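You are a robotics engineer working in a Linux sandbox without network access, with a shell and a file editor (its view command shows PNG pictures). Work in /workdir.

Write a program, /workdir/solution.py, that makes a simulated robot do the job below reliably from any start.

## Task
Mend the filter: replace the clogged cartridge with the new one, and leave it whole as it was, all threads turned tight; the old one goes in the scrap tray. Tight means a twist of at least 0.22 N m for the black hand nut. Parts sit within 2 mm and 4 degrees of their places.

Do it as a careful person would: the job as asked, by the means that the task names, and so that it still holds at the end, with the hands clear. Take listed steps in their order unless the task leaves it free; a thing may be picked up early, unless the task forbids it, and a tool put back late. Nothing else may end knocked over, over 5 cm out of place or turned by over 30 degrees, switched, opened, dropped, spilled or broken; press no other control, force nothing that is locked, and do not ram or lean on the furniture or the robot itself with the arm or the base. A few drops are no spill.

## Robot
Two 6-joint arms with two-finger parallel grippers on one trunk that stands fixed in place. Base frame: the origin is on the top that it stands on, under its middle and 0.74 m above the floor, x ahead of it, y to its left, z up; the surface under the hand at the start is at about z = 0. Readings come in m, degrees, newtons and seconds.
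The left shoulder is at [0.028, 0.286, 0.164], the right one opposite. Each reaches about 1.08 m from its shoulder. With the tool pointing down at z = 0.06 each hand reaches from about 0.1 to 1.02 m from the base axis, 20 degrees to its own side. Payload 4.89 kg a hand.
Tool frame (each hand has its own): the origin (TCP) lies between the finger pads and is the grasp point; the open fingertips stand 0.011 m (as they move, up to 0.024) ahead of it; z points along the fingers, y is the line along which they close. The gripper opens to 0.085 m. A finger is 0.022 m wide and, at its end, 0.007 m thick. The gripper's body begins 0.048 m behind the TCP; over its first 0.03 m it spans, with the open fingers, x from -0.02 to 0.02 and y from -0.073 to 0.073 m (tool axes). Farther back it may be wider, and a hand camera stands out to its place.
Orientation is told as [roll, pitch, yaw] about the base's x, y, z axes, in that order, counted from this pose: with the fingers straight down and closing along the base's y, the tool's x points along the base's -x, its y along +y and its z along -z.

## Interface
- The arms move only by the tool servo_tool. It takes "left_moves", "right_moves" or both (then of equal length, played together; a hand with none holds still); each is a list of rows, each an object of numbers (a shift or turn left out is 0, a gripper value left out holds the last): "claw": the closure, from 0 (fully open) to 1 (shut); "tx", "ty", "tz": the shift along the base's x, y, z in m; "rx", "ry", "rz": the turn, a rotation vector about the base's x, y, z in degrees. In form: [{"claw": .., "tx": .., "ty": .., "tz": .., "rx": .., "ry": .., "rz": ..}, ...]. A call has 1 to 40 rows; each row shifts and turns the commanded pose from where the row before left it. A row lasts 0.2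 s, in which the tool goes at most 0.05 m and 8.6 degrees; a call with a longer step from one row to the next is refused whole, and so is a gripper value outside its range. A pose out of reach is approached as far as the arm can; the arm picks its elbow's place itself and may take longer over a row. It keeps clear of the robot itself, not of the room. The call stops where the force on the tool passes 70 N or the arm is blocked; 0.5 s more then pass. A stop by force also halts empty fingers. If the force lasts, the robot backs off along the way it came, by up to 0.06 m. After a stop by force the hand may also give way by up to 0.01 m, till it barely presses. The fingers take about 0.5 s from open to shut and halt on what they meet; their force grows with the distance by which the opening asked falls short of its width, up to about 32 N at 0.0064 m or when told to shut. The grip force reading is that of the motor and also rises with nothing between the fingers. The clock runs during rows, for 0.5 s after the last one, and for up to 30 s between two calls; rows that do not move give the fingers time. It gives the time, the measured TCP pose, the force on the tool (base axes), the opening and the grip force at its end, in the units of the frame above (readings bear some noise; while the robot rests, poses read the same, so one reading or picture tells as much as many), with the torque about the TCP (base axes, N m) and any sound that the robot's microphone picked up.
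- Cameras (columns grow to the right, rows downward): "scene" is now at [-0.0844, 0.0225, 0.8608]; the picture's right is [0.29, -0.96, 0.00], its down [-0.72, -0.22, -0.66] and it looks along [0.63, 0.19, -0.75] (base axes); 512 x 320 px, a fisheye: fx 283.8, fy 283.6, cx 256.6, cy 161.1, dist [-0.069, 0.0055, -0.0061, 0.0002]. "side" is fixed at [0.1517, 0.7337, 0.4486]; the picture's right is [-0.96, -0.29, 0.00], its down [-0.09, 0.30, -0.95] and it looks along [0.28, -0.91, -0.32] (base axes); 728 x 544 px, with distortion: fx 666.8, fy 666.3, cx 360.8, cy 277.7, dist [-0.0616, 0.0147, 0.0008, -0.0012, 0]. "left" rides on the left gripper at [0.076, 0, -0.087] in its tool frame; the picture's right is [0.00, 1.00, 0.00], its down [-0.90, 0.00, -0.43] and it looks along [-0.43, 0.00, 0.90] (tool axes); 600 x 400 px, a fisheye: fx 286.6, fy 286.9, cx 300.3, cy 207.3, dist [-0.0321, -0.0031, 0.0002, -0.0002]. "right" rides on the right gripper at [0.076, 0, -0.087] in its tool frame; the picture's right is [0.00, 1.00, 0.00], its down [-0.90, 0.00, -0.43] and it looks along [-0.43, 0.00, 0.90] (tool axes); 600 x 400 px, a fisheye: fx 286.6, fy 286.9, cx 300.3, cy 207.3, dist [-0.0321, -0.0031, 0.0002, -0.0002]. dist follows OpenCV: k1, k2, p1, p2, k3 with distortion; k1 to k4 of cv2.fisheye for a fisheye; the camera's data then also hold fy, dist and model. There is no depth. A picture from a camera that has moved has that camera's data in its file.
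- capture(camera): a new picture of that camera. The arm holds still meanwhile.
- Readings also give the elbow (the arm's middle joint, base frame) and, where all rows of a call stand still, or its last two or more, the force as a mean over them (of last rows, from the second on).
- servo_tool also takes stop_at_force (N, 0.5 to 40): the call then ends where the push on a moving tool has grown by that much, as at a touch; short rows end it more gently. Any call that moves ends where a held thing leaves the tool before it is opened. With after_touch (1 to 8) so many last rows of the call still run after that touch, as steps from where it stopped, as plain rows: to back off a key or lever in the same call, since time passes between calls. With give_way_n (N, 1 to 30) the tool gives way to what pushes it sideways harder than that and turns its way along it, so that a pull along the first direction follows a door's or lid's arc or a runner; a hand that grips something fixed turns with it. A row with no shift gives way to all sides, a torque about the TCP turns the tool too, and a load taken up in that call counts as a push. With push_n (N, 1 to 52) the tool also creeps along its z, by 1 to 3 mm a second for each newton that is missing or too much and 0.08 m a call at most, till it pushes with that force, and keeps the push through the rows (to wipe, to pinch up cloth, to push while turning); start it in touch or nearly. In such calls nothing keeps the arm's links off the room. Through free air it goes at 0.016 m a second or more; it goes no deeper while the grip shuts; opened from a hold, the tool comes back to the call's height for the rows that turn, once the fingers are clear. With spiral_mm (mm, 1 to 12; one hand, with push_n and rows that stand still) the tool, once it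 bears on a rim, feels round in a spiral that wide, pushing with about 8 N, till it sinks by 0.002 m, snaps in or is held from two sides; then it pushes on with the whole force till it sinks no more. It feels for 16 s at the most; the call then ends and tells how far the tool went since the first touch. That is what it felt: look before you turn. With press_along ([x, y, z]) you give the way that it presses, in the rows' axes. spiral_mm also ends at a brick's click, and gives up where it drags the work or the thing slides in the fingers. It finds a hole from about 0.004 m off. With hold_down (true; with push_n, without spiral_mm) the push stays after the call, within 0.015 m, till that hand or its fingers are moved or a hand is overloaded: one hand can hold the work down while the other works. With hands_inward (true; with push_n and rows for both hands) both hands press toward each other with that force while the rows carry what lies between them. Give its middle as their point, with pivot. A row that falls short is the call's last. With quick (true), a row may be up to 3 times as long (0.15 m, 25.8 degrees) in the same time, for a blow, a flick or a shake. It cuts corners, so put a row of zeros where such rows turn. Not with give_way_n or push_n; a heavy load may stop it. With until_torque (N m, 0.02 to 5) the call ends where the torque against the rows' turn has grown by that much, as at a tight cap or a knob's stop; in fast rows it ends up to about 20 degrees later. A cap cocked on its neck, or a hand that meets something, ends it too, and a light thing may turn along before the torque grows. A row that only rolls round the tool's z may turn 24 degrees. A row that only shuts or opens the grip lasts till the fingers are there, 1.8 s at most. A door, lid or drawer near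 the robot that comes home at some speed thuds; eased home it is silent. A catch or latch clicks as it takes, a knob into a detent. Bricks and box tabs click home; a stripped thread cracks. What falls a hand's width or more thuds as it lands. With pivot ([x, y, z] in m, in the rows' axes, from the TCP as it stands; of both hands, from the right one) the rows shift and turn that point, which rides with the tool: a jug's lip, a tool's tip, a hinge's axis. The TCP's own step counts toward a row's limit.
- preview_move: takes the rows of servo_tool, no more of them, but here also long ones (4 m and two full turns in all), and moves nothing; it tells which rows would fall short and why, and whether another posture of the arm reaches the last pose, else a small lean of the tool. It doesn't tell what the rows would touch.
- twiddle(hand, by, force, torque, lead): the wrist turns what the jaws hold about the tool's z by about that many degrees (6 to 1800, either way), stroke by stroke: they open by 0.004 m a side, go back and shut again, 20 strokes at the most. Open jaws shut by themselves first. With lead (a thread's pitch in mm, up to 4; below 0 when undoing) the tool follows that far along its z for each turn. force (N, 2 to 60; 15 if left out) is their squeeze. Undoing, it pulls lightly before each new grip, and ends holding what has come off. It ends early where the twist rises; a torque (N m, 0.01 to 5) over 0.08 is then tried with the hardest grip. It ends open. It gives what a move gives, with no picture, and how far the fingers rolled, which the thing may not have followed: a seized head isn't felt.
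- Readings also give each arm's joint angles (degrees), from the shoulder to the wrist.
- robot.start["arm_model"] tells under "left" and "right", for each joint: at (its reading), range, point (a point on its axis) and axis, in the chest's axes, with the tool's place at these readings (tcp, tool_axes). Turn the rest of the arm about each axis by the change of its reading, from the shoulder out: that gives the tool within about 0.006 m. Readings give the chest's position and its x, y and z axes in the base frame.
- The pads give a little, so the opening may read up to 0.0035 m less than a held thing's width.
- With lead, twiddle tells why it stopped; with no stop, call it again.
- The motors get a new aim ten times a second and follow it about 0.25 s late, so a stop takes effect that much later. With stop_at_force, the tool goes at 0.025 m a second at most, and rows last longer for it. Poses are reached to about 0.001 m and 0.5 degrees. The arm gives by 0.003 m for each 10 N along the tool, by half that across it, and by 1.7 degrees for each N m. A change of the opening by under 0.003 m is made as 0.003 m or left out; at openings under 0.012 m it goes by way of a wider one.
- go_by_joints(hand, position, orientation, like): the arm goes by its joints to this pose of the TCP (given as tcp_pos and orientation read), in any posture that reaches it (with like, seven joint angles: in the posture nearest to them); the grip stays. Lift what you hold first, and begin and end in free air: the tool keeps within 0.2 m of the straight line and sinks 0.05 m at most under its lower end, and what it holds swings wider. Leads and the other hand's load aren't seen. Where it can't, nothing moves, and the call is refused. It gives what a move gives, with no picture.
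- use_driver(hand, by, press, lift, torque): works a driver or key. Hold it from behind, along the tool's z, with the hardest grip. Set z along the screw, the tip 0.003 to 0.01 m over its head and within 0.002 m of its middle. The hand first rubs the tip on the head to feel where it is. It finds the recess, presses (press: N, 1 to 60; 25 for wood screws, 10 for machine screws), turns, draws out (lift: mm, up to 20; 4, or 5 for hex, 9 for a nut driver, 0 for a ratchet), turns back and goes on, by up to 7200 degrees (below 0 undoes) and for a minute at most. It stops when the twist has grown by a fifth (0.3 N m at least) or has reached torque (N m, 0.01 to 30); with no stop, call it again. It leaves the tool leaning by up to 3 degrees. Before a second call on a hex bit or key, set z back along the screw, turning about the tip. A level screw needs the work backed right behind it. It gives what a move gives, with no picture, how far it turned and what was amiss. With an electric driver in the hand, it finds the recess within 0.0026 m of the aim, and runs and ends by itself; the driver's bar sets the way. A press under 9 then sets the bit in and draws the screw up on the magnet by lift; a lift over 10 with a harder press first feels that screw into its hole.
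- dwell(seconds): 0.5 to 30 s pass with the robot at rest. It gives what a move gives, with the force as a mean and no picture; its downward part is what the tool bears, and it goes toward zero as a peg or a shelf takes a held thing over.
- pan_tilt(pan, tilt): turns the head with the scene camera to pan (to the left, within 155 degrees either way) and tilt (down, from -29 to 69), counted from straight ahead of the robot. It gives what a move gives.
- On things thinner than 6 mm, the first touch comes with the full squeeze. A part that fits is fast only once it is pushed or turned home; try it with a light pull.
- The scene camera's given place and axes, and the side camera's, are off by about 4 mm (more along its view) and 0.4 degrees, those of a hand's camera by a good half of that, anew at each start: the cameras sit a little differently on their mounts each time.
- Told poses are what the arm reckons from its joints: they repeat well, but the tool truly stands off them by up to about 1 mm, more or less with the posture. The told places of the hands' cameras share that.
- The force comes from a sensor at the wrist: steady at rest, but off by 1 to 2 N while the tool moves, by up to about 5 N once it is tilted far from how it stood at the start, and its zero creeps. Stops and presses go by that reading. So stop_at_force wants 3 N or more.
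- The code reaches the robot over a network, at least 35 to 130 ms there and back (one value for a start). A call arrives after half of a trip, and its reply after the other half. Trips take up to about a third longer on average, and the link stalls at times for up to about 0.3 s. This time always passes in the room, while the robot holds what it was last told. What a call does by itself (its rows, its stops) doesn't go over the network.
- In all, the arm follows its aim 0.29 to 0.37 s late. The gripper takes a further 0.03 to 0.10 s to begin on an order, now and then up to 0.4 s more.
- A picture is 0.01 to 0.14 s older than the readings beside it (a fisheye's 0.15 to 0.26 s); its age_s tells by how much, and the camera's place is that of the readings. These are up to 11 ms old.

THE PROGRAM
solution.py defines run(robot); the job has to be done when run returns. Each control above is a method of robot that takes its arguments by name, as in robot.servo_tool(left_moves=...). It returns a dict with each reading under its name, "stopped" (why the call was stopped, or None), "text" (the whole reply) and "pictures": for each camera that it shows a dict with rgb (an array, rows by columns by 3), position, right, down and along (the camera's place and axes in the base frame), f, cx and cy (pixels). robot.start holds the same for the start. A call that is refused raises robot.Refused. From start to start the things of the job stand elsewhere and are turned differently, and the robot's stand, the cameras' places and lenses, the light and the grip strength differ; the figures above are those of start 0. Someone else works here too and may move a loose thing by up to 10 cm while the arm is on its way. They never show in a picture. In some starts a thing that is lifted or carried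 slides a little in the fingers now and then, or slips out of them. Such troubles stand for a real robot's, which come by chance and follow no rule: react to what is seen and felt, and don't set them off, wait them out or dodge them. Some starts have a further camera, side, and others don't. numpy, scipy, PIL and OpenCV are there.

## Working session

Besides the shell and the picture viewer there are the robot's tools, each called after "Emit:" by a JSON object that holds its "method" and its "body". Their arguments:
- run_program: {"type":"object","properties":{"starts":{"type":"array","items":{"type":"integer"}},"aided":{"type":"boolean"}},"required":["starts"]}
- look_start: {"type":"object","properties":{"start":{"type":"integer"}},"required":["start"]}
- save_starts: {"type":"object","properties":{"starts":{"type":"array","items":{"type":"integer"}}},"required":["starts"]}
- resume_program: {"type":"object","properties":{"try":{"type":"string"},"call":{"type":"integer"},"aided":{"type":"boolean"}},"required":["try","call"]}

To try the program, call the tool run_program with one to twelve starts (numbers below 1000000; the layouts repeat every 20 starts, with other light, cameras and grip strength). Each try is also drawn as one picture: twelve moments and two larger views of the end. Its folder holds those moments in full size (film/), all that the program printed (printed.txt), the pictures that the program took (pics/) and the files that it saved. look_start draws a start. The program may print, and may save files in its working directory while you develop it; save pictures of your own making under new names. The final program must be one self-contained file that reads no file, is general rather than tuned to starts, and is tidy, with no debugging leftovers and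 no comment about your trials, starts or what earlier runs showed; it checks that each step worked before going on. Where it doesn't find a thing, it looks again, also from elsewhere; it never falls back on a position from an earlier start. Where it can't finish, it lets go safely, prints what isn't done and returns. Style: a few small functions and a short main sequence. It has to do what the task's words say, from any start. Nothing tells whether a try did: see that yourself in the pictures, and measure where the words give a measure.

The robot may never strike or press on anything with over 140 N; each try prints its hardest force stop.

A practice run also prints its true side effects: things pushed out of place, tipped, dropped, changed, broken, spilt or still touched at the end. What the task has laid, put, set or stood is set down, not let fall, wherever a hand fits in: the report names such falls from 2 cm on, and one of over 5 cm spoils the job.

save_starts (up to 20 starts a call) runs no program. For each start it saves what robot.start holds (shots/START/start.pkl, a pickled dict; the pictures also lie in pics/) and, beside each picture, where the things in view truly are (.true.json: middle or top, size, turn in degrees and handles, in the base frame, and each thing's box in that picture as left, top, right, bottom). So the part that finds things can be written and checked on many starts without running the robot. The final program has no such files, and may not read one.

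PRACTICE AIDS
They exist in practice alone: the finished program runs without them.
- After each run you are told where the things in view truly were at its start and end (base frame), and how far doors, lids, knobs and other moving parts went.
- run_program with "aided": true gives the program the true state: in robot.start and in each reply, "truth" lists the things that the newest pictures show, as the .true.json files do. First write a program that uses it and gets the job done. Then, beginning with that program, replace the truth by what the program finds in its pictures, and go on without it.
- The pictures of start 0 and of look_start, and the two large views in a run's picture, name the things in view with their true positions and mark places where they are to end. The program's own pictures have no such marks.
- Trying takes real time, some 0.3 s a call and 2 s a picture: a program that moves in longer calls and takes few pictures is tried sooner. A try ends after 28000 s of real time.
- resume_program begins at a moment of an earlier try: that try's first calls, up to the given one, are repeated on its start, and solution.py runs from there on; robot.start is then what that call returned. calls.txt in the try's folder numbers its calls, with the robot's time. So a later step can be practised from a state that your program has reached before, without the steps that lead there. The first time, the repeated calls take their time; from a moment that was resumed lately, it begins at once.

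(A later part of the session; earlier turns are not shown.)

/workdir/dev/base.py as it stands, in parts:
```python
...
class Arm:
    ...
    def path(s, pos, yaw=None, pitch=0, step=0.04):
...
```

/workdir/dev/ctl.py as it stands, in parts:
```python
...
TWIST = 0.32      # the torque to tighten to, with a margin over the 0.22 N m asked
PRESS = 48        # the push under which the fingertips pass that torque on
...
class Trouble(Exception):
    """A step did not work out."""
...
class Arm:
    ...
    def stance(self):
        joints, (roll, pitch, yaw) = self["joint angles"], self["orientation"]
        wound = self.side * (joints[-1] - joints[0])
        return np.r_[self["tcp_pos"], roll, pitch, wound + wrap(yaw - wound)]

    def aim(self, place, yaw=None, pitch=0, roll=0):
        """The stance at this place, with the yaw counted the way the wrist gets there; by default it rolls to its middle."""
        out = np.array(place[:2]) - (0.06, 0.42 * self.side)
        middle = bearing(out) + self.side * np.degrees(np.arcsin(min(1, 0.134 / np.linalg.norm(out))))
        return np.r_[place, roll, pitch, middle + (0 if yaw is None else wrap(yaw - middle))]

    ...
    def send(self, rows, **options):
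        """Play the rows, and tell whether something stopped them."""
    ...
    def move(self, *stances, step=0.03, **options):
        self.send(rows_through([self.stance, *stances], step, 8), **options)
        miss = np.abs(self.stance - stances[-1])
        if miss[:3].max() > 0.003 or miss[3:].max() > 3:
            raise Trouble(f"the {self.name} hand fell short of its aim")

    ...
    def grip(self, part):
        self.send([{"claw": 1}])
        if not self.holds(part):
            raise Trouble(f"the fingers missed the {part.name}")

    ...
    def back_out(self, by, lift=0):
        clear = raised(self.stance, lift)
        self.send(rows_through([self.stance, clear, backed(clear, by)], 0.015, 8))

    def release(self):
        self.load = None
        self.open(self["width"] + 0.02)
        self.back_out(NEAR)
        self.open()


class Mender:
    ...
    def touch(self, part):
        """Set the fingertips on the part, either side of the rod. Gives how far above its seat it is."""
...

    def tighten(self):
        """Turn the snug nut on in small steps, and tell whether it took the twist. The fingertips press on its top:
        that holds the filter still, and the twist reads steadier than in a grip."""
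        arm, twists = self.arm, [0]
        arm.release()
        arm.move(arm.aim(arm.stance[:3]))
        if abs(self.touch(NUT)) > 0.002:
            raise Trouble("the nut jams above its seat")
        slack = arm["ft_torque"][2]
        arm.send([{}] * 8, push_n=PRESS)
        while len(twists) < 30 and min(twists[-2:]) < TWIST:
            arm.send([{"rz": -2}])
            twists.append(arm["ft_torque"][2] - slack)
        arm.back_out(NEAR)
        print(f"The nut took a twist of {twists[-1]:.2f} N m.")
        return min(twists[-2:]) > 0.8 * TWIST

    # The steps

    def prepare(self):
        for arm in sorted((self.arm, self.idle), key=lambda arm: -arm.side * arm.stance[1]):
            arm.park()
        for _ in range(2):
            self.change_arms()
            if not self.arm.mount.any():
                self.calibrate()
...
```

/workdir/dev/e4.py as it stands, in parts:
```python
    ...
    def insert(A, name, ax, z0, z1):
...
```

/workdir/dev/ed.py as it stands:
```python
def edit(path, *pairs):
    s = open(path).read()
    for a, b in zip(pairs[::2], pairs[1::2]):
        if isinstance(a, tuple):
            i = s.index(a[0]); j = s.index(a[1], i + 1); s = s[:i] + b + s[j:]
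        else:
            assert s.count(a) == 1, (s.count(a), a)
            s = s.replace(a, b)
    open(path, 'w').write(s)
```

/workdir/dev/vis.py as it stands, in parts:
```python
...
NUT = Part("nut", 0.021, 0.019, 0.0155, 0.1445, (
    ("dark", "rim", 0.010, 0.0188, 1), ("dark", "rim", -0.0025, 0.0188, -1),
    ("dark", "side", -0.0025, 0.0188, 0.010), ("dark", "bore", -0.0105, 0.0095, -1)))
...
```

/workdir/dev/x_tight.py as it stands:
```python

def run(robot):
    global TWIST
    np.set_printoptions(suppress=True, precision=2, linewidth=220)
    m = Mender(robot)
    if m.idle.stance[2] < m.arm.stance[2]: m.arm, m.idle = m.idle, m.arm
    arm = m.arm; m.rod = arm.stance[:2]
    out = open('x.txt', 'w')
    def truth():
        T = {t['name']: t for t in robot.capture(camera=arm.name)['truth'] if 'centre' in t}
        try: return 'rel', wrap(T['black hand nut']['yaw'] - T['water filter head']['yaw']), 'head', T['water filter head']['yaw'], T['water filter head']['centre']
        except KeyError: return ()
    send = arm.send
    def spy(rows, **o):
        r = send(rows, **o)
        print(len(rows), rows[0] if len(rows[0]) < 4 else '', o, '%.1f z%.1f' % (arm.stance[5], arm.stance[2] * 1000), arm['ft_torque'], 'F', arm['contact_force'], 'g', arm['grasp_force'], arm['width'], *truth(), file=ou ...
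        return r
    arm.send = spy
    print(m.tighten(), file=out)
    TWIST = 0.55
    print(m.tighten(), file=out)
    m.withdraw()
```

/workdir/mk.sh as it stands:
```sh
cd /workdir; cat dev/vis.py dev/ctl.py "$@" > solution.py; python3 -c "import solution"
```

Emit:
{"method": "resume_program", "body": {"try": "runs/019_start25", "call": 402, "aided": true}}

```text
start 25: the program ran to its end; ended at 920 s after 160 calls; force stops 0; side effects: none; picture: runs/022_start25/film.png
truly, at the start (base frame, m): water filter head middle [0.332, 0.096, 0.076], turned -83.0 degrees; new cartridge middle [0.141, 0.197, 0.021], turned -12.0 degrees; clear filter bell middle [0.332, 0.096, 0.083], turned -83.0 degrees; black hand nut middle [0.332, 0.096, 0.144], turned -83.0 degrees; clogged cartridge middle [0.332, 0.096, 0.079], turned -83.0 degrees; scrap tray top [0.345, -0.083, 0.003], turned -95.0 degrees; water filter leaflet middle [0.608, 0.137, 0.133], turned -92.0 degrees; small green board middle [0.34, 0.31, 0.005], turned -90.0 degrees; scrap tray middle [0.345, -0.083, 0.015], turned -95.0 degrees
truly, at the end (base frame, m): water filter head middle [0.332, 0.094, 0.076], turned -88.0 degrees; new cartridge middle [0.333, 0.093, 0.079], turned 158.0 degrees; clear filter bell middle [0.333, 0.093, 0.083], turned -114.0 degrees; black hand nut middle [0.332, 0.094, 0.145], turned -37.0 degrees; clogged cartridge middle [0.345, -0.081, 0.051], turned -91.0 degrees; scrap tray top [0.345, -0.083, 0.003], turned -95.0 degrees; tall coffee glass middle [0.485, -0.52, 0.066], turned -90.0 degrees; water filter leaflet middle [0.608, 0.137, 0.133], turned -92.0 degrees; glass holder middle [0.39, -0.497, 0.035], turned -90.0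 degrees
The nut took a twist of 0.00 N m.
The nut took a twist of 0.01 N m.
```

```bash
cd /workdir && cat runs/022_start25/x.txt
```

```text
1 {'claw': 0.3176470588235295} {} -175.5 z159.9 [ 0.05  0.04 -0.01] F [ 0.1 -0.3 -0.1] g 0.1 0.0584 rel 63.0 head -88.0 [0.332, 0.094, 0.076]
5  {} -175.5 z205.1 [-0.03  0.06 -0.01] F [ 0.3  0.2 -0.5] g 0.1 0.0584 rel 63.0 head -88.0 [0.332, 0.094, 0.076]
1 {'claw': 0.0} {} -175.5 z205.1 [-0.03  0.05 -0.01] F [ 0.2  0.2 -0.7] g 0.0 0.0851 rel 63.0 head -88.0 [0.332, 0.094, 0.076]
18  {} -31.8 z204.8 [ 0.04  0.01 -0.03] F [ 0.  -0.3 -0.6] g 0.0 0.0851 rel 63.0 head -88.0 [0.332, 0.094, 0.076]
5  {} -32.0 z203.5 [ 0.03  0.05 -0.01] F [ 0.2 -0.2 -0.2] g 0.1 0.0851 rel 63.0 head -88.0 [0.332, 0.094, 0.076]
1 {'claw': 0.7000000000000001} {} -32.0 z203.4 [ 0.01  0.05 -0.01] F [ 0.2  0.  -0.5] g 0.0 0.0257 rel 63.0 head -88.0 [0.332, 0.094, 0.076]
12  {'stop_at_force': 4} -31.5 z178.5 [-0.02  0.05  0.  ] F [0.4 0.  0.7] g 0.0 0.0257 rel 63.0 head -88.0 [0.332, 0.094, 0.076]
8 {} {'push_n': 48} -31.5 z178.5 [0.37 0.29 0.  ] F [-9.1  5.5 45.9] g 11.9 0.0244 rel 63.0 head -88.0 [0.332, 0.094, 0.076]
1 {'rz': -2} {} -33.3 z178.4 [0.35 0.34 0.16] F [-9.2  5.9 46.9] g 11.8 0.0244 rel 61.0 head -88.0 [0.332, 0.094, 0.076]
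1 {'rz': -2} {} -35.1 z178.4 [0.2  0.39 0.21] F [-9.   6.3 46. ] g 11.4 0.0244 rel 59.0 head -88.0 [0.332, 0.094, 0.076]
1 {'rz': -2} {} -37.0 z178.4 [0.22 0.48 0.22] F [-9.3  6.4 47.6] g 11.8 0.0244 rel 57.0 head -88.0 [0.332, 0.094, 0.076]
1 {'rz': -2} {} -39.2 z178.5 [0.21 0.37 0.29] F [-9.2  6.3 46.1] g 11.5 0.0244 rel 55.0 head -88.0 [0.332, 0.094, 0.076]
1 {'rz': -2} {} -40.9 z178.5 [0.28 0.37 0.31] F [-9.1  5.8 45.8] g 9.8 0.0241 rel 54.0 head -88.0 [0.332, 0.094, 0.076]
1 {'rz': -2} {} -43.2 z178.4 [0.12 0.47 0.26] F [-6.3  4.7 46.7] g 5.0 0.0251 rel 52.0 head -88.0 [0.332, 0.094, 0.076]
1 {'rz': -2} {} -45.0 z178.4 [0.13 0.4  0.15] F [-6.   4.9 45.4] g 5.3 0.0251 rel 50.0 head -88.0 [0.332, 0.094, 0.076]
1 {'rz': -2} {} -46.8 z178.6 [ 0.07 -0.03 -0.02] F [ 0.4 -0.9  3.2] g 0.4 0.0238 rel 50.0 head -88.0 [0.332, 0.094, 0.076]
1 {'rz': -2} {} -49.0 z178.4 [ 0.01  0.06 -0.01] F [-0.1  0.3  0.8] g 0.0 0.0264 rel 50.0 head -88.0 [0.332, 0.094, 0.076]
1 {'rz': -2} {} -50.6 z178.4 [ 0.09  0.06 -0.02] F [ 0.2 -0.5 -0.4] g 0.0 0.0264 rel 50.0 head -88.0 [0.332, 0.094, 0.076]
1 {'rz': -2} {} -52.8 z178.4 [ 0.07  0.04 -0.02] F [ 0.1 -0.5 -0.2] g 0.0 0.0264 rel 50.0 head -88.0 [0.332, 0.094, 0.076]
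1 {'rz': -2} {} -54.8 z178.4 [ 0.06  0.02 -0.01] F [ 0.  -0.4 -0.4] g 0.0 0.0264 rel 50.0 head -88.0 [0.332, 0.094, 0.076]
1 {'rz': -2} {} -56.9 z178.4 [ 0.1  -0.01 -0.01] F [-0.1 -0.8 -0.4] g 0.1 0.0264 rel 50.0 head -88.0 [0.332, 0.094, 0.076]
1 {'rz': -2} {} -58.9 z178.4 [ 0.03  0.02 -0.01] F [ 0.1 -0.3  0.1] g 0.1 0.0264 rel 50.0 head -88.0 [0.332, 0.094, 0.076]
1 {'rz': -2} {} -61.1 z178.4 [ 0.04 -0.02 -0.02] F [-0.4 -0.1  0.2] g 0.1 0.0264 rel 50.0 head -88.0 [0.332, 0.094, 0.076]
1 {'rz': -2} {} -62.9 z178.4 [ 0.1   0.02 -0.01] F [ 0.  -0.7 -0.2] g 0.0 0.0264 rel 50.0 head -88.0 [0.332, 0.094, 0.076]
1 {'rz': -2} {} -65.0 z178.4 [ 0.04  0.03 -0.01] F [ 0.2 -0.3 -0.3] g 0.1 0.0264 rel 50.0 head -88.0 [0.332, 0.094, 0.076]
1 {'rz': -2} {} -66.8 z178.4 [0.02 0.02 0.  ] F [ 0.  -0.2 -0.3] g 0.0 0.0264 rel 50.0 head -88.0 [0.332, 0.094, 0.076]
1 {'rz': -2} {} -68.7 z178.4 [ 0.01  0.03 -0.01] F [ 0.1 -0.1 -0.1] g 0.0 0.0264 rel 50.0 head -88.0 [0.332, 0.094, 0.076]
1 {'rz': -2} {} -70.8 z178.4 [ 0.07  0.02 -0.01] F [ 0.  -0.5 -0.2] g 0.1 0.0264 rel 50.0 head -88.0 [0.332, 0.094, 0.076]
1 {'rz': -2} {} -72.8 z178.4 [ 0.05 -0.01 -0.01] F [-0.2 -0.3 -0.3] g 0.0 0.0264 rel 50.0 head -88.0 [0.332, 0.094, 0.076]
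1 {'rz': -2} {} -75.0 z178.3 [ 0.04  0.02 -0.01] F [ 0.1 -0.3 -0.1] g 0.0 0.0264 rel 50.0 head -88.0 [0.332, 0.094, 0.076]
1 {'rz': -2} {} -76.9 z178.3 [ 0.02  0.07 -0.01] F [ 0.3 -0.2 -0.3] g 0.1 0.0264 rel 51.0 head -88.0 [0.332, 0.094, 0.076]
1 {'rz': -2} {} -79.0 z178.4 [ 0.02  0.01 -0.01] F [ 0.  -0.2 -0.2] g 0.0 0.0264 rel 51.0 head -88.0 [0.332, 0.094, 0.076]
1 {'rz': -2} {} -80.8 z178.3 [ 0.02  0.09 -0.01] F [ 0.5 -0.1  0. ] g 0.1 0.0264 rel 51.0 head -88.0 [0.332, 0.094, 0.076]
1 {'rz': -2} {} -82.9 z178.3 [ 0.05  0.02 -0.01] F [ 0.  -0.3 -0.1] g 0.1 0.0264 rel 51.0 head -88.0 [0.332, 0.094, 0.076]
1 {'rz': -2} {} -84.9 z178.3 [ 0.04 -0.03 -0.01] F [-0.2 -0.2  0. ] g 0.0 0.0264 rel 51.0 head -88.0 [0.332, 0.094, 0.076]
1 {'rz': -2} {} -86.8 z178.3 [0.07 0.06 0.  ] F [ 0.3 -0.6 -0.2] g 0.1 0.0264 rel 51.0 head -88.0 [0.332, 0.094, 0.076]
1 {'rz': -2} {} -88.9 z178.3 [ 0.01 -0.01  0.  ] F [-0.2  0.   0. ] g 0.1 0.0264 rel 51.0 head -88.0 [0.332, 0.094, 0.076]
6  {} -88.9 z223.3 [ 0.02  0.01 -0.01] F [ 0.  -0.1 -0.5] g 0.1 0.0264 rel 51.0 head -88.0 [0.332, 0.094, 0.076]
False
1 {'claw': 0.4541176470588236} {} -88.9 z223.1 [-0.02  0.02 -0.02] F [ 0.   0.1 -0.5] g 0.0 0.0465 rel 51.0 head -88.0 [0.332, 0.094, 0.076]
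6  {} -88.9 z268.0 [ 0.04  0.04 -0.02] F [ 0.1 -0.3 -0.6] g 0.1 0.0469 rel 51.0 head -88.0 [0.332, 0.094, 0.076]
1 {'claw': 0.0} {} -88.9 z267.8 [ 0.03  0.05 -0.01] F [ 0.2 -0.2 -0.6] g 0.0 0.0851 rel 51.0 head -88.0 [0.332, 0.094, 0.076]
8  {} -31.7 z267.7 [ 0.08  0.02 -0.01] F [ 0.  -0.6 -0.2] g 0.1 0.0851 rel 51.0 head -88.0 [0.332, 0.094, 0.076]
7  {} -31.8 z203.5 [0.07 0.04 0.  ] F [ 0.1 -0.6  0.3] g 0.1 0.0851 rel 51.0 head -88.0 [0.332, 0.094, 0.076]
1 {'claw': 0.7000000000000001} {} -31.8 z203.6 [0.04 0.03 0.  ] F [ 0.1 -0.4  0.3] g 0.0 0.0257 rel 51.0 head -88.0 [0.332, 0.094, 0.076]
13  {'stop_at_force': 4} -31.8 z178.6 [0.07 0.01 0.01] F [-0.2 -0.5  0.6] g 0.1 0.0257 rel 51.0 head -88.0 [0.332, 0.094, 0.076]
8 {} {'push_n': 48} -31.9 z178.1 [0.   0.36 0.03] F [-11.8   4.8  47.4] g 6.1 0.0251 rel 51.0 head -88.0 [0.332, 0.094, 0.076]
1 {'rz': -2} {} -33.0 z178.1 [0.03 0.48 0.34] F [-11.4   4.4  48.7] g 5.8 0.0251 rel 50.0 head -88.0 [0.332, 0.094, 0.076]
1 {'rz': -2} {} -35.0 z178.6 [ 0.1  -0.02  0.01] F [ 0.4 -1.   3.8] g 0.1 0.0228 rel 50.0 head -88.0 [0.332, 0.094, 0.076]
1 {'rz': -2} {} -36.8 z178.5 [0.15 0.02 0.05] F [-1.5  0.9  4.8] g 0.8 0.0261 rel 50.0 head -88.0 [0.332, 0.094, 0.076]
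1 {'rz': -2} {} -38.8 z178.5 [ 0.1  -0.01  0.05] F [-1.2  0.7  4.9] g 0.6 0.0261 rel 50.0 head -88.0 [0.332, 0.094, 0.076]
1 {'rz': -2} {} -40.9 z178.2 [0.12 0.03 0.06] F [-1.2  1.2  5. ] g 0.2 0.0261 rel 50.0 head -88.0 [0.332, 0.094, 0.076]
1 {'rz': -2} {} -43.1 z178.4 [0.17 0.   0.06] F [-2.2  1.4  5.3] g 0.0 0.0261 rel 50.0 head -88.0 [0.332, 0.094, 0.076]
1 {'rz': -2} {} -45.0 z178.3 [ 0.16 -0.05  0.05] F [-1.4  0.8  4.9] g 0.5 0.0261 rel 50.0 head -88.0 [0.332, 0.094, 0.076]
1 {'rz': -2} {} -46.9 z178.3 [0.13 0.02 0.06] F [-1.   1.3  4.8] g 0.7 0.0261 rel 50.0 head -88.0 [0.332, 0.094, 0.076]
1 {'rz': -2} {} -49.0 z178.7 [0.13 0.02 0.06] F [-1.9  1.6  5.6] g 0.2 0.0261 rel 50.0 head -88.0 [0.332, 0.094, 0.076]
1 {'rz': -2} {} -51.0 z178.6 [ 0.13 -0.02  0.04] F [-1.1  1.   4.3] g 0.4 0.0261 rel 50.0 head -88.0 [0.332, 0.094, 0.076]
1 {'rz': -2} {} -52.9 z178.6 [ 0.1  -0.02  0.04] F [-1.2  1.4  4.5] g 0.1 0.0261 rel 50.0 head -88.0 [0.332, 0.094, 0.076]
1 {'rz': -2} {} -55.1 z178.7 [ 0.18 -0.06  0.03] F [-0.6  0.3  4.6] g 0.7 0.0261 rel 50.0 head -88.0 [0.332, 0.094, 0.076]
1 {'rz': -2} {} -57.1 z178.6 [ 0.18 -0.03  0.04] F [-1.1  0.7  4.1] g 0.3 0.0261 rel 50.0 head -88.0 [0.332, 0.094, 0.076]
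1 {'rz': -2} {} -59.1 z178.6 [0.16 0.05 0.03] F [-0.9  0.9  3.9] g 0.1 0.0257 rel 50.0 head -88.0 [0.332, 0.094, 0.076]
1 {'rz': -2} {} -61.1 z178.7 [ 0.1  -0.03 -0.02] F [-0.3  0.4  3.7] g 0.1 0.0261 rel 50.0 head -88.0 [0.332, 0.094, 0.076]
1 {'rz': -2} {} -63.0 z178.6 [ 0.13 -0.02  0.02] F [-1.   1.   4.2] g 0.3 0.0257 rel 50.0 head -88.0 [0.332, 0.094, 0.076]
1 {'rz': -2} {} -65.0 z178.7 [ 0.12 -0.03  0.04] F [-1.1  1.1  4.5] g 0.0 0.0257 rel 50.0 head -88.0 [0.332, 0.094, 0.076]
1 {'rz': -2} {} -67.1 z178.6 [ 0.12 -0.02  0.05] F [-1.   1.5  4. ] g 0.1 0.0257 rel 50.0 head -88.0 [0.332, 0.094, 0.076]
1 {'rz': -2} {} -69.0 z178.6 [ 0.1  -0.05  0.04] F [-1.   1.2  3.6] g 0.2 0.0257 rel 50.0 head -88.0 [0.332, 0.094, 0.076]
1 {'rz': -2} {} -71.0 z178.7 [ 0.12 -0.01  0.04] F [-0.7  1.8  5. ] g 0.0 0.0261 rel 50.0 head -88.0 [0.332, 0.094, 0.076]
1 {'rz': -2} {} -73.1 z178.6 [0.13 0.02 0.02] F [-0.4  1.   3.8] g 0.3 0.0257 rel 51.0 head -88.0 [0.332, 0.094, 0.076]
1 {'rz': -2} {} -75.0 z178.7 [0.12 0.01 0.03] F [-0.3  0.8  3.6] g 0.8 0.0257 rel 51.0 head -88.0 [0.332, 0.094, 0.076]
1 {'rz': -2} {} -77.1 z178.6 [ 0.2  -0.03  0.03] F [0.6 0.5 3.6] g 0.8 0.0261 rel 51.0 head -88.0 [0.332, 0.094, 0.076]
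1 {'rz': -2} {} -79.1 z178.6 [0.15 0.01 0.04] F [-0.5  1.   3.5] g 0.0 0.0257 rel 51.0 head -88.0 [0.332, 0.094, 0.076]
1 {'rz': -2} {} -81.2 z178.7 [ 0.11 -0.02 -0.01] F [-0.5  0.2  3.6] g 0.0 0.0257 rel 51.0 head -88.0 [0.332, 0.094, 0.076]
1 {'rz': -2} {} -83.0 z178.6 [ 0.08 -0.08  0.02] F [-0.9  0.8  3.7] g 0.0 0.0257 rel 51.0 head -88.0 [0.332, 0.094, 0.076]
1 {'rz': -2} {} -85.0 z178.6 [0.08 0.   0.02] F [0.1 1.2 3.2] g 0.4 0.0261 rel 51.0 head -88.0 [0.332, 0.094, 0.076]
1 {'rz': -2} {} -87.1 z178.6 [ 0.11 -0.03  0.03] F [-0.7  0.8  3.2] g 0.0 0.0257 rel 51.0 head -88.0 [0.332, 0.094, 0.076]
1 {'rz': -2} {} -88.9 z178.6 [ 0.08 -0.02  0.02] F [-0.1  0.4  3.3] g 0.2 0.0257 rel 51.0 head -88.0 [0.332, 0.094, 0.076]
6  {} -88.9 z222.9 [ 0.07 -0.02 -0.02] F [-0.2 -0.5 -0.6] g 0.1 0.0257 rel 51.0 head -88.0 [0.332, 0.094, 0.076]
False
1 {'claw': 0.4623529411764705} {} -88.9 z222.8 [ 0.06  0.   -0.03] F [-0.1 -0.4 -0.4] g 0.1 0.0455 rel 51.0 head -88.0 [0.332, 0.094, 0.076]
5  {} -88.9 z267.7 [ 0.   -0.05 -0.01] F [-0.4  0.  -0.7] g 0.0 0.0455 rel 51.0 head -88.0 [0.332, 0.094, 0.076]
1 {'claw': 0.0} {} -88.9 z267.5 [ 0.04 -0.01 -0.02] F [-0.2 -0.3 -0.7] g 0.0 0.0851 rel 51.0 head -88.0 [0.332, 0.094, 0.076]
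17  {} 8.4 z419.6 [ 0.15  0.01 -0.01] F [ 0.1 -1.1 -0.2] g 0.2 0.0851 rel 51.0 head -88.0 [0.332, 0.094, 0.076]
```

```bash
cd /workdir && ls runs/022_start25; sed -n 425,440p runs/022_start25/calls.txt | cut -c1-400; sed -n 492,502p runs/022_start25/calls.txt | cut -c1-400
```

```text
calls.txt
film
film.png
pics
printed.txt
solution.py
x.txt
425 837.4 s servo_tool
426 837.4 s capture
427 838.3 s servo_tool
428 838.3 s capture
429 839.8 s servo_tool
430 839.9 s capture
431 840.8 s servo_tool
432 840.9 s capture
433 842.4 s servo_tool
434 842.4 s capture
435 843.9 s servo_tool
436 843.9 s capture
437 844.8 s servo_tool
438 844.9 s capture
439 845.7 s servo_tool
440 845.8 s capture
492 878.1 s capture
493 881.1 s servo_tool
494 881.1 s capture
495 882.0 s servo_tool
496 882.1 s capture
497 883.5 s servo_tool
498 883.6 s capture
499 884.5 s servo_tool
500 884.5 s capture
501 885.4 s servo_tool
502 885.5 s capture
```

```bash
cd /workdir && python3 - <<'EOF'
import sys; sys.path.insert(0, 'dev')
from ed import edit
edit('dev/x_tight.py', "*truth(), file=out", "*truth(), ' | '.join(l for l in arm.readings['text'].split('\\n') if not l.startswith(('left_', 'right_', 'chest', 'head pan', 'clock', 'left joints', 'right joints', 'stops so far'))), file=out")
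edit('dev/ctl.py', 'while len(twists) < 30', 'while len(twists) < 12')
EOF
sh mk.sh dev/x_tight.py
```

```text
(no output)
```

Emit:
{"method": "resume_program", "body": {"try": "runs/019_start25", "call": 402, "aided": true}}

```text
start 25: the program ran to its end; ended at 878 s after 80 calls; force stops 0; side effects: none; picture: runs/023_start25/film.png
truly, at the start (base frame, m): water filter head middle [0.332, 0.096, 0.076], turned -83.0 degrees; new cartridge middle [0.141, 0.197, 0.021], turned -12.0 degrees; clear filter bell middle [0.332, 0.096, 0.083], turned -83.0 degrees; black hand nut middle [0.332, 0.096, 0.144], turned -83.0 degrees; clogged cartridge middle [0.332, 0.096, 0.079], turned -83.0 degrees; scrap tray top [0.345, -0.083, 0.003], turned -95.0 degrees; water filter leaflet middle [0.608, 0.137, 0.133], turned -92.0 degrees; small green board middle [0.34, 0.31, 0.005], turned -90.0 degrees; scrap tray middle [0.345, -0.083, 0.015], turned -95.0 degrees
truly, at the end (base frame, m): water filter head middle [0.332, 0.094, 0.076], turned -88.0 degrees; new cartridge middle [0.333, 0.093, 0.079], turned 158.0 degrees; clear filter bell middle [0.333, 0.093, 0.083], turned -114.0 degrees; black hand nut middle [0.332, 0.094, 0.145], turned -39.0 degrees; clogged cartridge middle [0.345, -0.081, 0.051], turned -91.0 degrees; scrap tray top [0.345, -0.083, 0.003], turned -95.0 degrees; tall coffee glass middle [0.485, -0.52, 0.066], turned -90.0 degrees; water filter leaflet middle [0.608, 0.137, 0.133], turned -92.0 degrees; glass holder middle [0.39, -0.497, 0.035], turned -90.0 degrees
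The nut took a twist of 0.43 N m.
The nut took a twist of -0.02 N m.
```

```bash
cd /workdir && cat runs/023_start25/x.txt
```

```text
1 {'claw': 0.3176470588235295} {} -175.5 z159.9 [ 0.05  0.04 -0.01] F [ 0.1 -0.3 -0.1] g 0.1 0.0584 rel 63.0 head -88.0 [0.332, 0.094, 0.076] 
5  {} -175.5 z205.1 [-0.03  0.06 -0.01] F [ 0.3  0.2 -0.5] g 0.1 0.0584 rel 63.0 head -88.0 [0.332, 0.094, 0.076] 
1 {'claw': 0.0} {} -175.5 z205.1 [-0.03  0.05 -0.01] F [ 0.2  0.2 -0.7] g 0.0 0.0851 rel 63.0 head -88.0 [0.332, 0.094, 0.076] 
18  {} -31.7 z204.8 [ 0.03  0.   -0.02] F [-0.1 -0.2 -0.5] g 0.0 0.0851 rel 63.0 head -88.0 [0.332, 0.094, 0.076] 
5  {} -31.9 z203.5 [ 0.02  0.04 -0.01] F [ 0.1 -0.1 -0.3] g 0.1 0.0851 rel 63.0 head -88.0 [0.332, 0.094, 0.076] 
1 {'claw': 0.7000000000000001} {} -31.9 z203.4 [ 0.04  0.   -0.01] F [-0.1 -0.2 -0.5] g 0.0 0.0257 rel 63.0 head -88.0 [0.332, 0.094, 0.076] 
12  {'stop_at_force': 4} -31.9 z178.5 [-0.01  0.03  0.  ] F [ 0.2 -0.1  0.7] g 0.0 0.0257 rel 63.0 head -88.0 [0.332, 0.094, 0.076] stopped in row 12 (left hand): the force on the tool changed by as much as was asked; the commanded pose now lies on the row's line, as far along as the tool got
8 {} {'push_n': 48} -31.9 z178.4 [0.27 0.46 0.01] F [-8.8  6.8 48.9] g 5.6 0.0244 rel 63.0 head -88.0 [0.332, 0.094, 0.076] 
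1 {'rz': -2} {} -33.1 z178.4 [0.28 0.43 0.16] F [-9.4  6.8 49.3] g 5.9 0.0244 rel 61.0 head -88.0 [0.332, 0.094, 0.076] 
1 {'rz': -2} {} -35.3 z178.4 [0.3  0.41 0.2 ] F [-9.7  6.4 49.1] g 5.7 0.0244 rel 59.0 head -88.0 [0.332, 0.094, 0.076] 
1 {'rz': -2} {} -36.9 z178.4 [0.34 0.37 0.25] F [-9.9  6.1 49. ] g 5.6 0.0244 rel 58.0 head -88.0 [0.332, 0.094, 0.076] 
1 {'rz': -2} {} -39.1 z178.4 [0.2  0.47 0.29] F [-9.3  6.9 48.9] g 5.6 0.0244 rel 56.0 head -88.0 [0.332, 0.094, 0.076] 
1 {'rz': -2} {} -41.2 z178.4 [0.22 0.41 0.31] F [-9.6  6.9 48.9] g 6.3 0.0244 rel 53.0 head -88.0 [0.332, 0.094, 0.076] 
1 {'rz': -2} {} -43.1 z178.4 [0.24 0.39 0.41] F [-9.7  6.6 48.8] g 5.3 0.0244 rel 52.0 head -88.0 [0.332, 0.094, 0.076] 
1 {'rz': -2} {} -44.9 z178.4 [0.24 0.36 0.43] F [-9.9  6.7 48.5] g 5.4 0.0244 rel 50.0 head -88.0 [0.332, 0.094, 0.076] 
6  {} -45.8 z198.6 [ 0.06  0.01 -0.03] F [-0.1 -0.3 -0.4] g 0.0 0.0257 rel 50.0 head -88.0 [0.332, 0.094, 0.076] stopped in row 6 (left hand): the held thing left the tool; the commanded pose is now the measured one
True
1 {'claw': 0.4623529411764705} {} -45.8 z198.6 [ 0.08  0.   -0.03] F [-0.1 -0.5 -0.8] g 0.2 0.0455 rel 50.0 head -88.0 [0.332, 0.094, 0.076] 
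5  {} -45.8 z243.6 [ 0.09  0.04 -0.01] F [ 0.1 -0.5 -0.1] g 0.1 0.0455 rel 50.0 head -88.0 [0.332, 0.094, 0.076] 
1 {'claw': 0.0} {} -45.8 z243.5 [ 0.06  0.06 -0.01] F [ 0.3 -0.4 -0.2] g 0.0 0.0851 rel 50.0 head -88.0 [0.332, 0.094, 0.076] 
2  {} -31.6 z243.4 [ 0.01  0.   -0.02] F [ 0.   0.  -0.8] g 0.0 0.0851 rel 50.0 head -88.0 [0.332, 0.094, 0.076] 
6  {} -31.7 z203.6 [0.04 0.03 0.  ] F [ 0.1 -0.3 -0.2] g 0.0 0.0851 rel 50.0 head -88.0 [0.332, 0.094, 0.076] 
1 {'claw': 0.7000000000000001} {} -31.7 z203.6 [0.03 0.04 0.  ] F [ 0.1 -0.3 -0.3] g 0.1 0.0251 rel 50.0 head -88.0 [0.332, 0.094, 0.076] 
13  {'stop_at_force': 4} -31.7 z178.5 [ 0.04 -0.01  0.  ] F [-0.2 -0.2  0.6] g 0.1 0.0251 rel 50.0 head -88.0 [0.332, 0.094, 0.076] stopped in row 13 (left hand): the force on the tool changed by as much as was asked; the commanded pose now lies on the row's line, as far along as the tool got
8 {} {'push_n': 48} -31.7 z178.5 [ 0.19  0.38 -0.01] F [-9.8  6.8 49.2] g 5.8 0.0248 rel 50.0 head -88.0 [0.332, 0.094, 0.076] 
1 {'rz': -2} {} -32.9 z178.5 [0.27 0.37 0.34] F [-10.5   6.1  51.4] g 5.6 0.0248 rel 49.0 head -88.0 [0.332, 0.094, 0.076] 
1 {'rz': -2} {} -34.7 z178.5 [0.03 0.46 0.38] F [-11.3   5.8  51.7] g 5.7 0.0248 rel 49.0 head -88.0 [0.332, 0.094, 0.076] 
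1 {'rz': -2} {} -36.6 z178.6 [ 0.05 -0.01  0.  ] F [ 0.4 -0.6  3.7] g 0.1 0.0231 rel 49.0 head -88.0 [0.332, 0.094, 0.076] stopped in row 1 (left hand): the held thing left the tool; the commanded pose is now the measured one
1 {'rz': -2} {} -38.7 z178.4 [0.11 0.07 0.  ] F [-0.4 -0.2  1. ] g 0.1 0.0261 rel 49.0 head -88.0 [0.332, 0.094, 0.076] 
1 {'rz': -2} {} -40.9 z178.4 [0.03 0.03 0.  ] F [ 0.1 -0.1 -0.3] g 0.1 0.0261 rel 49.0 head -88.0 [0.332, 0.094, 0.076] 
1 {'rz': -2} {} -42.9 z178.4 [ 0.04  0.05 -0.01] F [ 0.2 -0.3 -0.3] g 0.0 0.0261 rel 49.0 head -88.0 [0.332, 0.094, 0.076] 
1 {'rz': -2} {} -44.7 z178.4 [-0.01  0.05  0.  ] F [ 0.2  0.  -0.1] g 0.0 0.0261 rel 49.0 head -88.0 [0.332, 0.094, 0.076] 
1 {'rz': -2} {} -46.9 z178.4 [-0.01  0.01 -0.01] F [-0.1  0.1 -0.3] g 0.1 0.0261 rel 49.0 head -88.0 [0.332, 0.094, 0.076] 
1 {'rz': -2} {} -48.7 z178.4 [-0.03  0.03 -0.02] F [ 0.   0.3 -0.2] g 0.1 0.0261 rel 49.0 head -88.0 [0.332, 0.094, 0.076] 
1 {'rz': -2} {} -50.7 z178.4 [-0.01  0.04  0.  ] F [0.  0.2 0. ] g 0.0 0.0261 rel 49.0 head -88.0 [0.332, 0.094, 0.076] 
1 {'rz': -2} {} -52.9 z178.4 [ 0.01  0.05 -0.02] F [ 0.2 -0.1 -0.2] g 0.1 0.0261 rel 49.0 head -88.0 [0.332, 0.094, 0.076] 
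6  {} -52.9 z222.8 [ 0.03  0.06 -0.02] F [ 0.3 -0.2 -0.6] g 0.0 0.0261 rel 49.0 head -88.0 [0.332, 0.094, 0.076] 
False
1 {'claw': 0.4576470588235294} {} -52.9 z222.6 [ 0.03  0.03 -0.02] F [ 0.1 -0.2 -0.7] g 0.0 0.0459 rel 49.0 head -88.0 [0.332, 0.094, 0.076] 
5  {} -52.8 z267.7 [ 0.03  0.02 -0.01] F [ 0.  -0.3 -0.5] g 0.1 0.0459 rel 49.0 head -88.0 [0.332, 0.094, 0.076] 
1 {'claw': 0.0} {} -52.8 z267.5 [ 0.06  0.01 -0.02] F [ 0.  -0.5 -0.5] g 0.0 0.0851 rel 49.0 head -88.0 [0.332, 0.094, 0.076] 
17  {} 8.7 z420.1 [ 0.1  -0.03 -0.01] F [-0.2 -0.8 -0.4] g 0.0 0.0851 rel 49.0 head -88.0 [0.332, 0.094, 0.076] 
```

```bash
cd /workdir && python3 - <<'EOF'
import sys; sys.path.insert(0, 'dev')
from ed import edit
edit('dev/ctl.py', ('    def tighten(self):', '    # The steps'), '''    def tighten(self):
        """Turn the snug nut on in small steps, and tell whether two readings showed it tight. The fingertips
        press on its top: that holds the filter still, and the twist reads steadier than in a grip."""
        arm, twists = self.arm, [0, 0]
        arm.release()
        arm.move(arm.aim(arm.stance[:3]))
        if abs(self.touch(NUT)) > 0.002:
            raise Trouble("the nut jams above its seat")
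        slack = arm["ft_torque"][2]
        while twists[-2] < TWIST and len(twists) < 25:
            arm.send([{}, {}, {"rz": -2}], push_n=PRESS)
            twists = sorted([*twists, arm["ft_torque"][2] - slack])
        arm.back_out(0.025)
        arm.release()
        print(f"The nut took a twist of {twists[-2]:.2f} N m.")
        return twists[-2] > 0.8 * TWIST

''')
EOF
sh mk.sh dev/x_tight.py
```

```text
(no output)
```

Emit:
{"method": "resume_program", "body": {"try": "runs/019_start25", "call": 402, "aided": true}}

```text
start 25: the program ran to its end; ended at 909 s after 112 calls; force stops 0; side effects: none; picture: runs/024_start25/film.png
truly, at the start (base frame, m): water filter head middle [0.332, 0.096, 0.076], turned -83.0 degrees; new cartridge middle [0.141, 0.197, 0.021], turned -12.0 degrees; clear filter bell middle [0.332, 0.096, 0.083], turned -83.0 degrees; black hand nut middle [0.332, 0.096, 0.144], turned -83.0 degrees; clogged cartridge middle [0.332, 0.096, 0.079], turned -83.0 degrees; scrap tray top [0.345, -0.083, 0.003], turned -95.0 degrees; water filter leaflet middle [0.608, 0.137, 0.133], turned -92.0 degrees; small green board middle [0.34, 0.31, 0.005], turned -90.0 degrees; scrap tray middle [0.345, -0.083, 0.015], turned -95.0 degrees
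truly, at the end (base frame, m): water filter head middle [0.332, 0.094, 0.076], turned -89.0 degrees; new cartridge middle [0.333, 0.093, 0.079], turned 158.0 degrees; clear filter bell middle [0.333, 0.093, 0.083], turned -114.0 degrees; black hand nut middle [0.332, 0.094, 0.145], turned -41.0 degrees; clogged cartridge middle [0.345, -0.081, 0.051], turned -91.0 degrees; scrap tray top [0.345, -0.083, 0.003], turned -95.0 degrees; tall coffee glass middle [0.485, -0.52, 0.066], turned -90.0 degrees; water filter leaflet middle [0.608, 0.137, 0.133], turned -92.0 degrees; glass holder middle [0.39, -0.497, 0.035], turned -90.0 degrees
The nut took a twist of 0.32 N m.
The nut took a twist of 0.41 N m.
```

```bash
cd /workdir && cat runs/024_start25/x.txt | cut -c1-200
```

```text
1 {'claw': 0.3176470588235295} {} -175.5 z159.9 [ 0.02  0.07 -0.01] F [ 0.3 -0.1 -0.4] g 0.1 0.0584 rel 63.0 head -88.0 [0.332, 0.094, 0.076] 
5  {} -175.5 z205.5 [-0.03  0.05 -0.01] F [ 0.3  0.3 -0.5] g 0.1 0.0584 rel 63.0 head -88.0 [0.332, 0.094, 0.076] 
1 {'claw': 0.0} {} -175.5 z205.3 [-0.06  0.05 -0.01] F [ 0.2  0.4 -0.4] g 0.0 0.0851 rel 63.0 head -88.0 [0.332, 0.094, 0.076] 
18  {} -31.6 z205.1 [ 0.03  0.   -0.03] F [-0.1 -0.2 -0.4] g 0.0 0.0851 rel 63.0 head -88.0 [0.332, 0.094, 0.076] 
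5  {} -31.8 z203.6 [ 0.07  0.04 -0.01] F [ 0.2 -0.5 -0.2] g 0.1 0.0851 rel 63.0 head -88.0 [0.332, 0.094, 0.076] 
1 {'claw': 0.7000000000000001} {} -31.8 z203.5 [ 0.09  0.01 -0.02] F [ 0.  -0.6 -0.4] g 0.0 0.0257 rel 63.0 head -88.0 [0.332, 0.094, 0.076] 
13  {'stop_at_force': 4} -31.8 z178.5 [0.02 0.08 0.  ] F [ 0.6 -0.3  0.4] g 0.1 0.0257 rel 63.0 head -88.0 [0.332, 0.094, 0.076] stopped in row 13 (left hand): the force on the tool changed by as much
3 {} {'push_n': 48} -33.6 z177.9 [ 0.27  0.37 -0.16] F [-9.7  7.4 46.4] g 12.6 0.0284 rel 61.0 head -88.0 [0.332, 0.094, 0.076] 
3 {} {'push_n': 48} -35.2 z178.3 [0.2  0.38 0.13] F [-9.2  6.8 46.6] g 4.8 0.0251 rel 59.0 head -88.0 [0.332, 0.094, 0.076] 
3 {} {'push_n': 48} -37.1 z178.3 [0.22 0.43 0.24] F [-9.1  6.5 46.8] g 4.6 0.0251 rel 58.0 head -88.0 [0.332, 0.094, 0.076] 
3 {} {'push_n': 48} -39.3 z178.3 [0.15 0.44 0.28] F [-9.   7.1 46.7] g 5.1 0.0251 rel 55.0 head -88.0 [0.332, 0.094, 0.076] 
3 {} {'push_n': 48} -41.0 z178.3 [0.25 0.4  0.32] F [-9.1  6.3 46.3] g 5.9 0.0257 rel 54.0 head -88.0 [0.332, 0.094, 0.076] 
3 {} {'push_n': 48} -42.1 z178.4 [ 0.03 -0.02 -0.01] F [ 0.  -0.6  1. ] g 0.0 0.0251 rel 53.0 head -88.0 [0.332, 0.094, 0.076] stopped in row 3 (left hand): the held thing left the tool; the commanded
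3 {} {'push_n': 48} -43.9 z178.5 [0.24 0.32 0.32] F [-9.   6.9 45.1] g 7.0 0.0224 rel 52.0 head -88.0 [0.332, 0.094, 0.076] 
4  {} -44.1 z187.2 [ 0.06  0.02 -0.01] F [ 0.  -0.4 -0.2] g 0.1 0.0257 rel 52.0 head -88.0 [0.332, 0.094, 0.076] stopped in row 4 (left hand): the held thing left the tool; the commanded pose is now t
1 {'claw': 0.4623529411764705} {} -44.0 z187.1 [ 0.03 -0.01 -0.01] F [-0.2 -0.2 -0.7] g 0.1 0.0455 rel 52.0 head -88.0 [0.332, 0.094, 0.076] 
5  {} -44.0 z232.3 [-0.01  0.04 -0.02] F [ 0.1  0.  -0.4] g 0.0 0.0455 rel 52.0 head -88.0 [0.332, 0.094, 0.076] 
1 {'claw': 0.0} {} -44.0 z232.1 [ 0.03  0.05 -0.03] F [ 0.2 -0.3 -0.4] g 0.0 0.0851 rel 52.0 head -88.0 [0.332, 0.094, 0.076] 
True
1 {'claw': 0} {} -44.0 z232.1 [ 0.05  0.04 -0.02] F [ 0.2 -0.4 -0.5] g 0.0 0.0851 rel 52.0 head -88.0 [0.332, 0.094, 0.076] 
6  {} -44.0 z277.1 [ 0.03 -0.01 -0.02] F [-0.2 -0.2 -0.5] g 0.0 0.0851 rel 52.0 head -88.0 [0.332, 0.094, 0.076] 
1 {'claw': 0.0} {} -44.0 z277.2 [ 0.04  0.02 -0.02] F [ 0.1 -0.4 -0.3] g 0.1 0.0851 rel 52.0 head -88.0 [0.332, 0.094, 0.076] 
2  {} -32.1 z277.1 [ 0.04  0.04 -0.01] F [ 0.2 -0.3 -0.3] g 0.0 0.0851 rel 52.0 head -88.0 [0.332, 0.094, 0.076] 
7  {} -32.2 z203.6 [ 0.06  0.   -0.01] F [-0.2 -0.5  0.1] g 0.1 0.0851 rel 52.0 head -88.0 [0.332, 0.094, 0.076] 
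1 {'claw': 0.7000000000000001} {} -31.7 z203.3 [ 0.07  0.02 -0.01] F [ 0.  -0.5  0.1] g 0.1 0.0251 rel 52.0 head -88.0 [0.332, 0.094, 0.076] 
12  {'stop_at_force': 4} -32.2 z178.7 [0.01 0.06 0.  ] F [ 0.4 -0.1  0.6] g 0.0 0.0251 rel 52.0 head -88.0 [0.332, 0.094, 0.076] stopped in row 12 (left hand): the force on the tool changed by as much
3 {} {'push_n': 48} -33.8 z178.7 [0.2  0.39 0.26] F [-8.5  6.1 44.1] g 4.8 0.0241 rel 51.0 head -88.0 [0.332, 0.094, 0.076] 
3 {} {'push_n': 48} -35.4 z178.6 [0.2  0.36 0.39] F [-9.5  6.6 49.2] g 5.1 0.0241 rel 50.0 head -88.0 [0.332, 0.094, 0.076] 
3 {} {'push_n': 48} -37.1 z178.6 [0.01 0.01 0.  ] F [-0.8 -0.2  2.3] g 0.1 0.0261 rel 49.0 head -88.0 [0.332, 0.094, 0.076] stopped in row 3 (left hand): the held thing left the tool; the commanded po
3 {} {'push_n': 48} -38.7 z178.5 [0.43 0.18 0.23] F [-7.7  7.1 43.1] g 3.8 0.0231 rel 49.0 head -88.0 [0.332, 0.094, 0.076] 
3 {} {'push_n': 48} -40.4 z178.5 [0.43 0.27 0.46] F [-8.1  7.1 47.3] g 4.8 0.0231 rel 48.0 head -88.0 [0.332, 0.094, 0.076] 
3 {} {'push_n': 48} -42.3 z178.5 [0.16 0.4  0.41] F [-6.6  3.6 47.2] g 4.9 0.0238 rel 48.0 head -88.0 [0.332, 0.094, 0.076] 
3 {} {'push_n': 48} -44.6 z178.5 [0.08 0.43 0.38] F [-5.7  4.2 48.1] g 5.8 0.0241 rel 48.0 head -88.0 [0.332, 0.094, 0.076] 
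3 {} {'push_n': 48} -46.6 z178.4 [0.08 0.53 0.36] F [-5.1  3.6 48.6] g 5.9 0.0241 rel 48.0 head -88.0 [0.332, 0.094, 0.076] 
3 {} {'push_n': 48} -48.6 z178.3 [-0.09  0.59  0.3 ] F [-5.8  2.7 48.4] g 5.6 0.0241 rel 48.0 head -88.0 [0.332, 0.094, 0.076] 
3 {} {'push_n': 48} -50.2 z178.7 [ 0.08 -0.04  0.01] F [-0.9 -1.1  3.7] g 0.0 0.0251 rel 48.0 head -88.0 [0.332, 0.094, 0.076] stopped in row 3 (left hand): the held thing left the tool; the commanded
3 {} {'push_n': 48} -52.0 z178.4 [0.34 0.33 0.28] F [-5.6  7.6 44.7] g 5.9 0.0231 rel 48.0 head -88.0 [0.332, 0.094, 0.076] 
3 {} {'push_n': 48} -53.3 z178.5 [ 0.09 -0.02  0.01] F [-0.1 -1.5  4. ] g 0.1 0.0261 rel 47.0 head -88.0 [0.332, 0.094, 0.076] stopped in row 3 (left hand): the held thing left the tool; the commanded
3 {} {'push_n': 48} -55.0 z177.6 [ 0.56 -0.06  0.21] F [ 0.9 10.2 41.2] g 5.7 0.0257 rel 47.0 head -88.0 [0.332, 0.094, 0.076] 
3 {} {'push_n': 48} -56.7 z176.2 [0.42 0.   0.27] F [-1.5 10.3 45.5] g 11.8 0.0304 rel 48.0 head -89.0 [0.332, 0.094, 0.076] 
3 {} {'push_n': 48} -59.0 z175.8 [0.35 0.14 0.17] F [-0.5  5.6 45.6] g 13.0 0.0307 rel 48.0 head -89.0 [0.332, 0.094, 0.076] 
3 {} {'push_n': 48} -60.9 z175.2 [0.25 0.21 0.21] F [-3.7  5.6 46.1] g 14.8 0.0317 rel 48.0 head -89.0 [0.332, 0.094, 0.076] 
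3 {} {'push_n': 48} -63.1 z174.4 [0.16 0.19 0.08] F [-5.1  5.1 45.1] g 16.9 0.0327 rel 48.0 head -89.0 [0.332, 0.094, 0.076] 
3 {} {'push_n': 48} -65.0 z169.6 [ 0.37  0.12 -0.02] F [-0.1  2.1 35.5] g 17.9 0.0396 rel 48.0 head -89.0 [0.332, 0.094, 0.076] 
3 {} {'push_n': 48} -67.1 z143.6 [ 0.09  0.08 -0.01] F [ 1.  -2.3  8.4] g 0.4 0.0736 rel 48.0 head -89.0 [0.332, 0.094, 0.076] 
3 {} {'push_n': 48} -69.3 z130.2 [0.02 0.12 0.05] F [ 0.  -0.8 18.3] g 0.0 0.0881 rel 48.0 head -89.0 [0.332, 0.094, 0.076] 
3 {} {'push_n': 48} -71.1 z128.1 [-0.14  0.57  0.18] F [-3.9  3.8 46.6] g 0.0 0.0881 rel 48.0 head -89.0 [0.332, 0.094, 0.076] 
3 {} {'push_n': 48} -72.9 z128.1 [-0.34  0.58  0.21] F [-1.5  2.7 46.7] g 0.1 0.0881 rel 48.0 head -89.0 [0.332, 0.094, 0.076] 
3 {} {'push_n': 48} -74.9 z128.0 [-0.28  0.66  0.23] F [-1.6 -1.2 49. ] g 0.1 0.0881 rel 48.0 head -89.0 [0.332, 0.094, 0.076] 
4  {} -75.3 z136.6 [ 0.06  0.11 -0.02] F [ 1.3 -0.7  7.1] g 2.0 0.0868 rel 48.0 head -89.0 [0.332, 0.094, 0.076] 
1 {'claw': 0} {} -75.4 z141.9 [ 0.08  0.35 -0.06] F [ 4.8  2.7 16.1] g 0.0 0.0881 rel 48.0 head -89.0 [0.332, 0.094, 0.076] 
5  {} -75.3 z180.1 [ 0.1   0.04 -0.02] F [ 0.2 -0.7 -0.3] g 0.6 0.0855 rel 48.0 head -89.0 [0.332, 0.094, 0.076] 
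1 {'claw': 0.0} {} -75.3 z180.4 [ 0.08  0.03 -0.02] F [ 0.1 -0.6 -0.3] g 0.0 0.0851 rel 48.0 head -89.0 [0.332, 0.094, 0.076] 
False
1 {'claw': 0} {} -75.3 z180.4 [ 0.09  0.04 -0.02] F [ 0.2 -0.7 -0.4] g 0.1 0.0851 rel 48.0 head -89.0 [0.332, 0.094, 0.076] 
5  {} -75.3 z225.4 [ 0.12  0.02 -0.02] F [ 0.  -0.8 -0.5] g 0.1 0.0851 rel 48.0 head -89.0 [0.332, 0.094, 0.076] 
1 {'claw': 0.0} {} -75.3 z225.1 [ 0.14  0.01 -0.01] F [ 0.  -1.  -0.5] g 0.0 0.0851 rel 48.0 head -89.0 [0.332, 0.094, 0.076] 
18  {} 8.5 z419.9 [ 0.13 -0.04 -0.02] F [-0.4 -0.9 -0.4] g 0.0 0.0851 rel 48.0 head -89.0 [0.332, 0.094, 0.076] 
```

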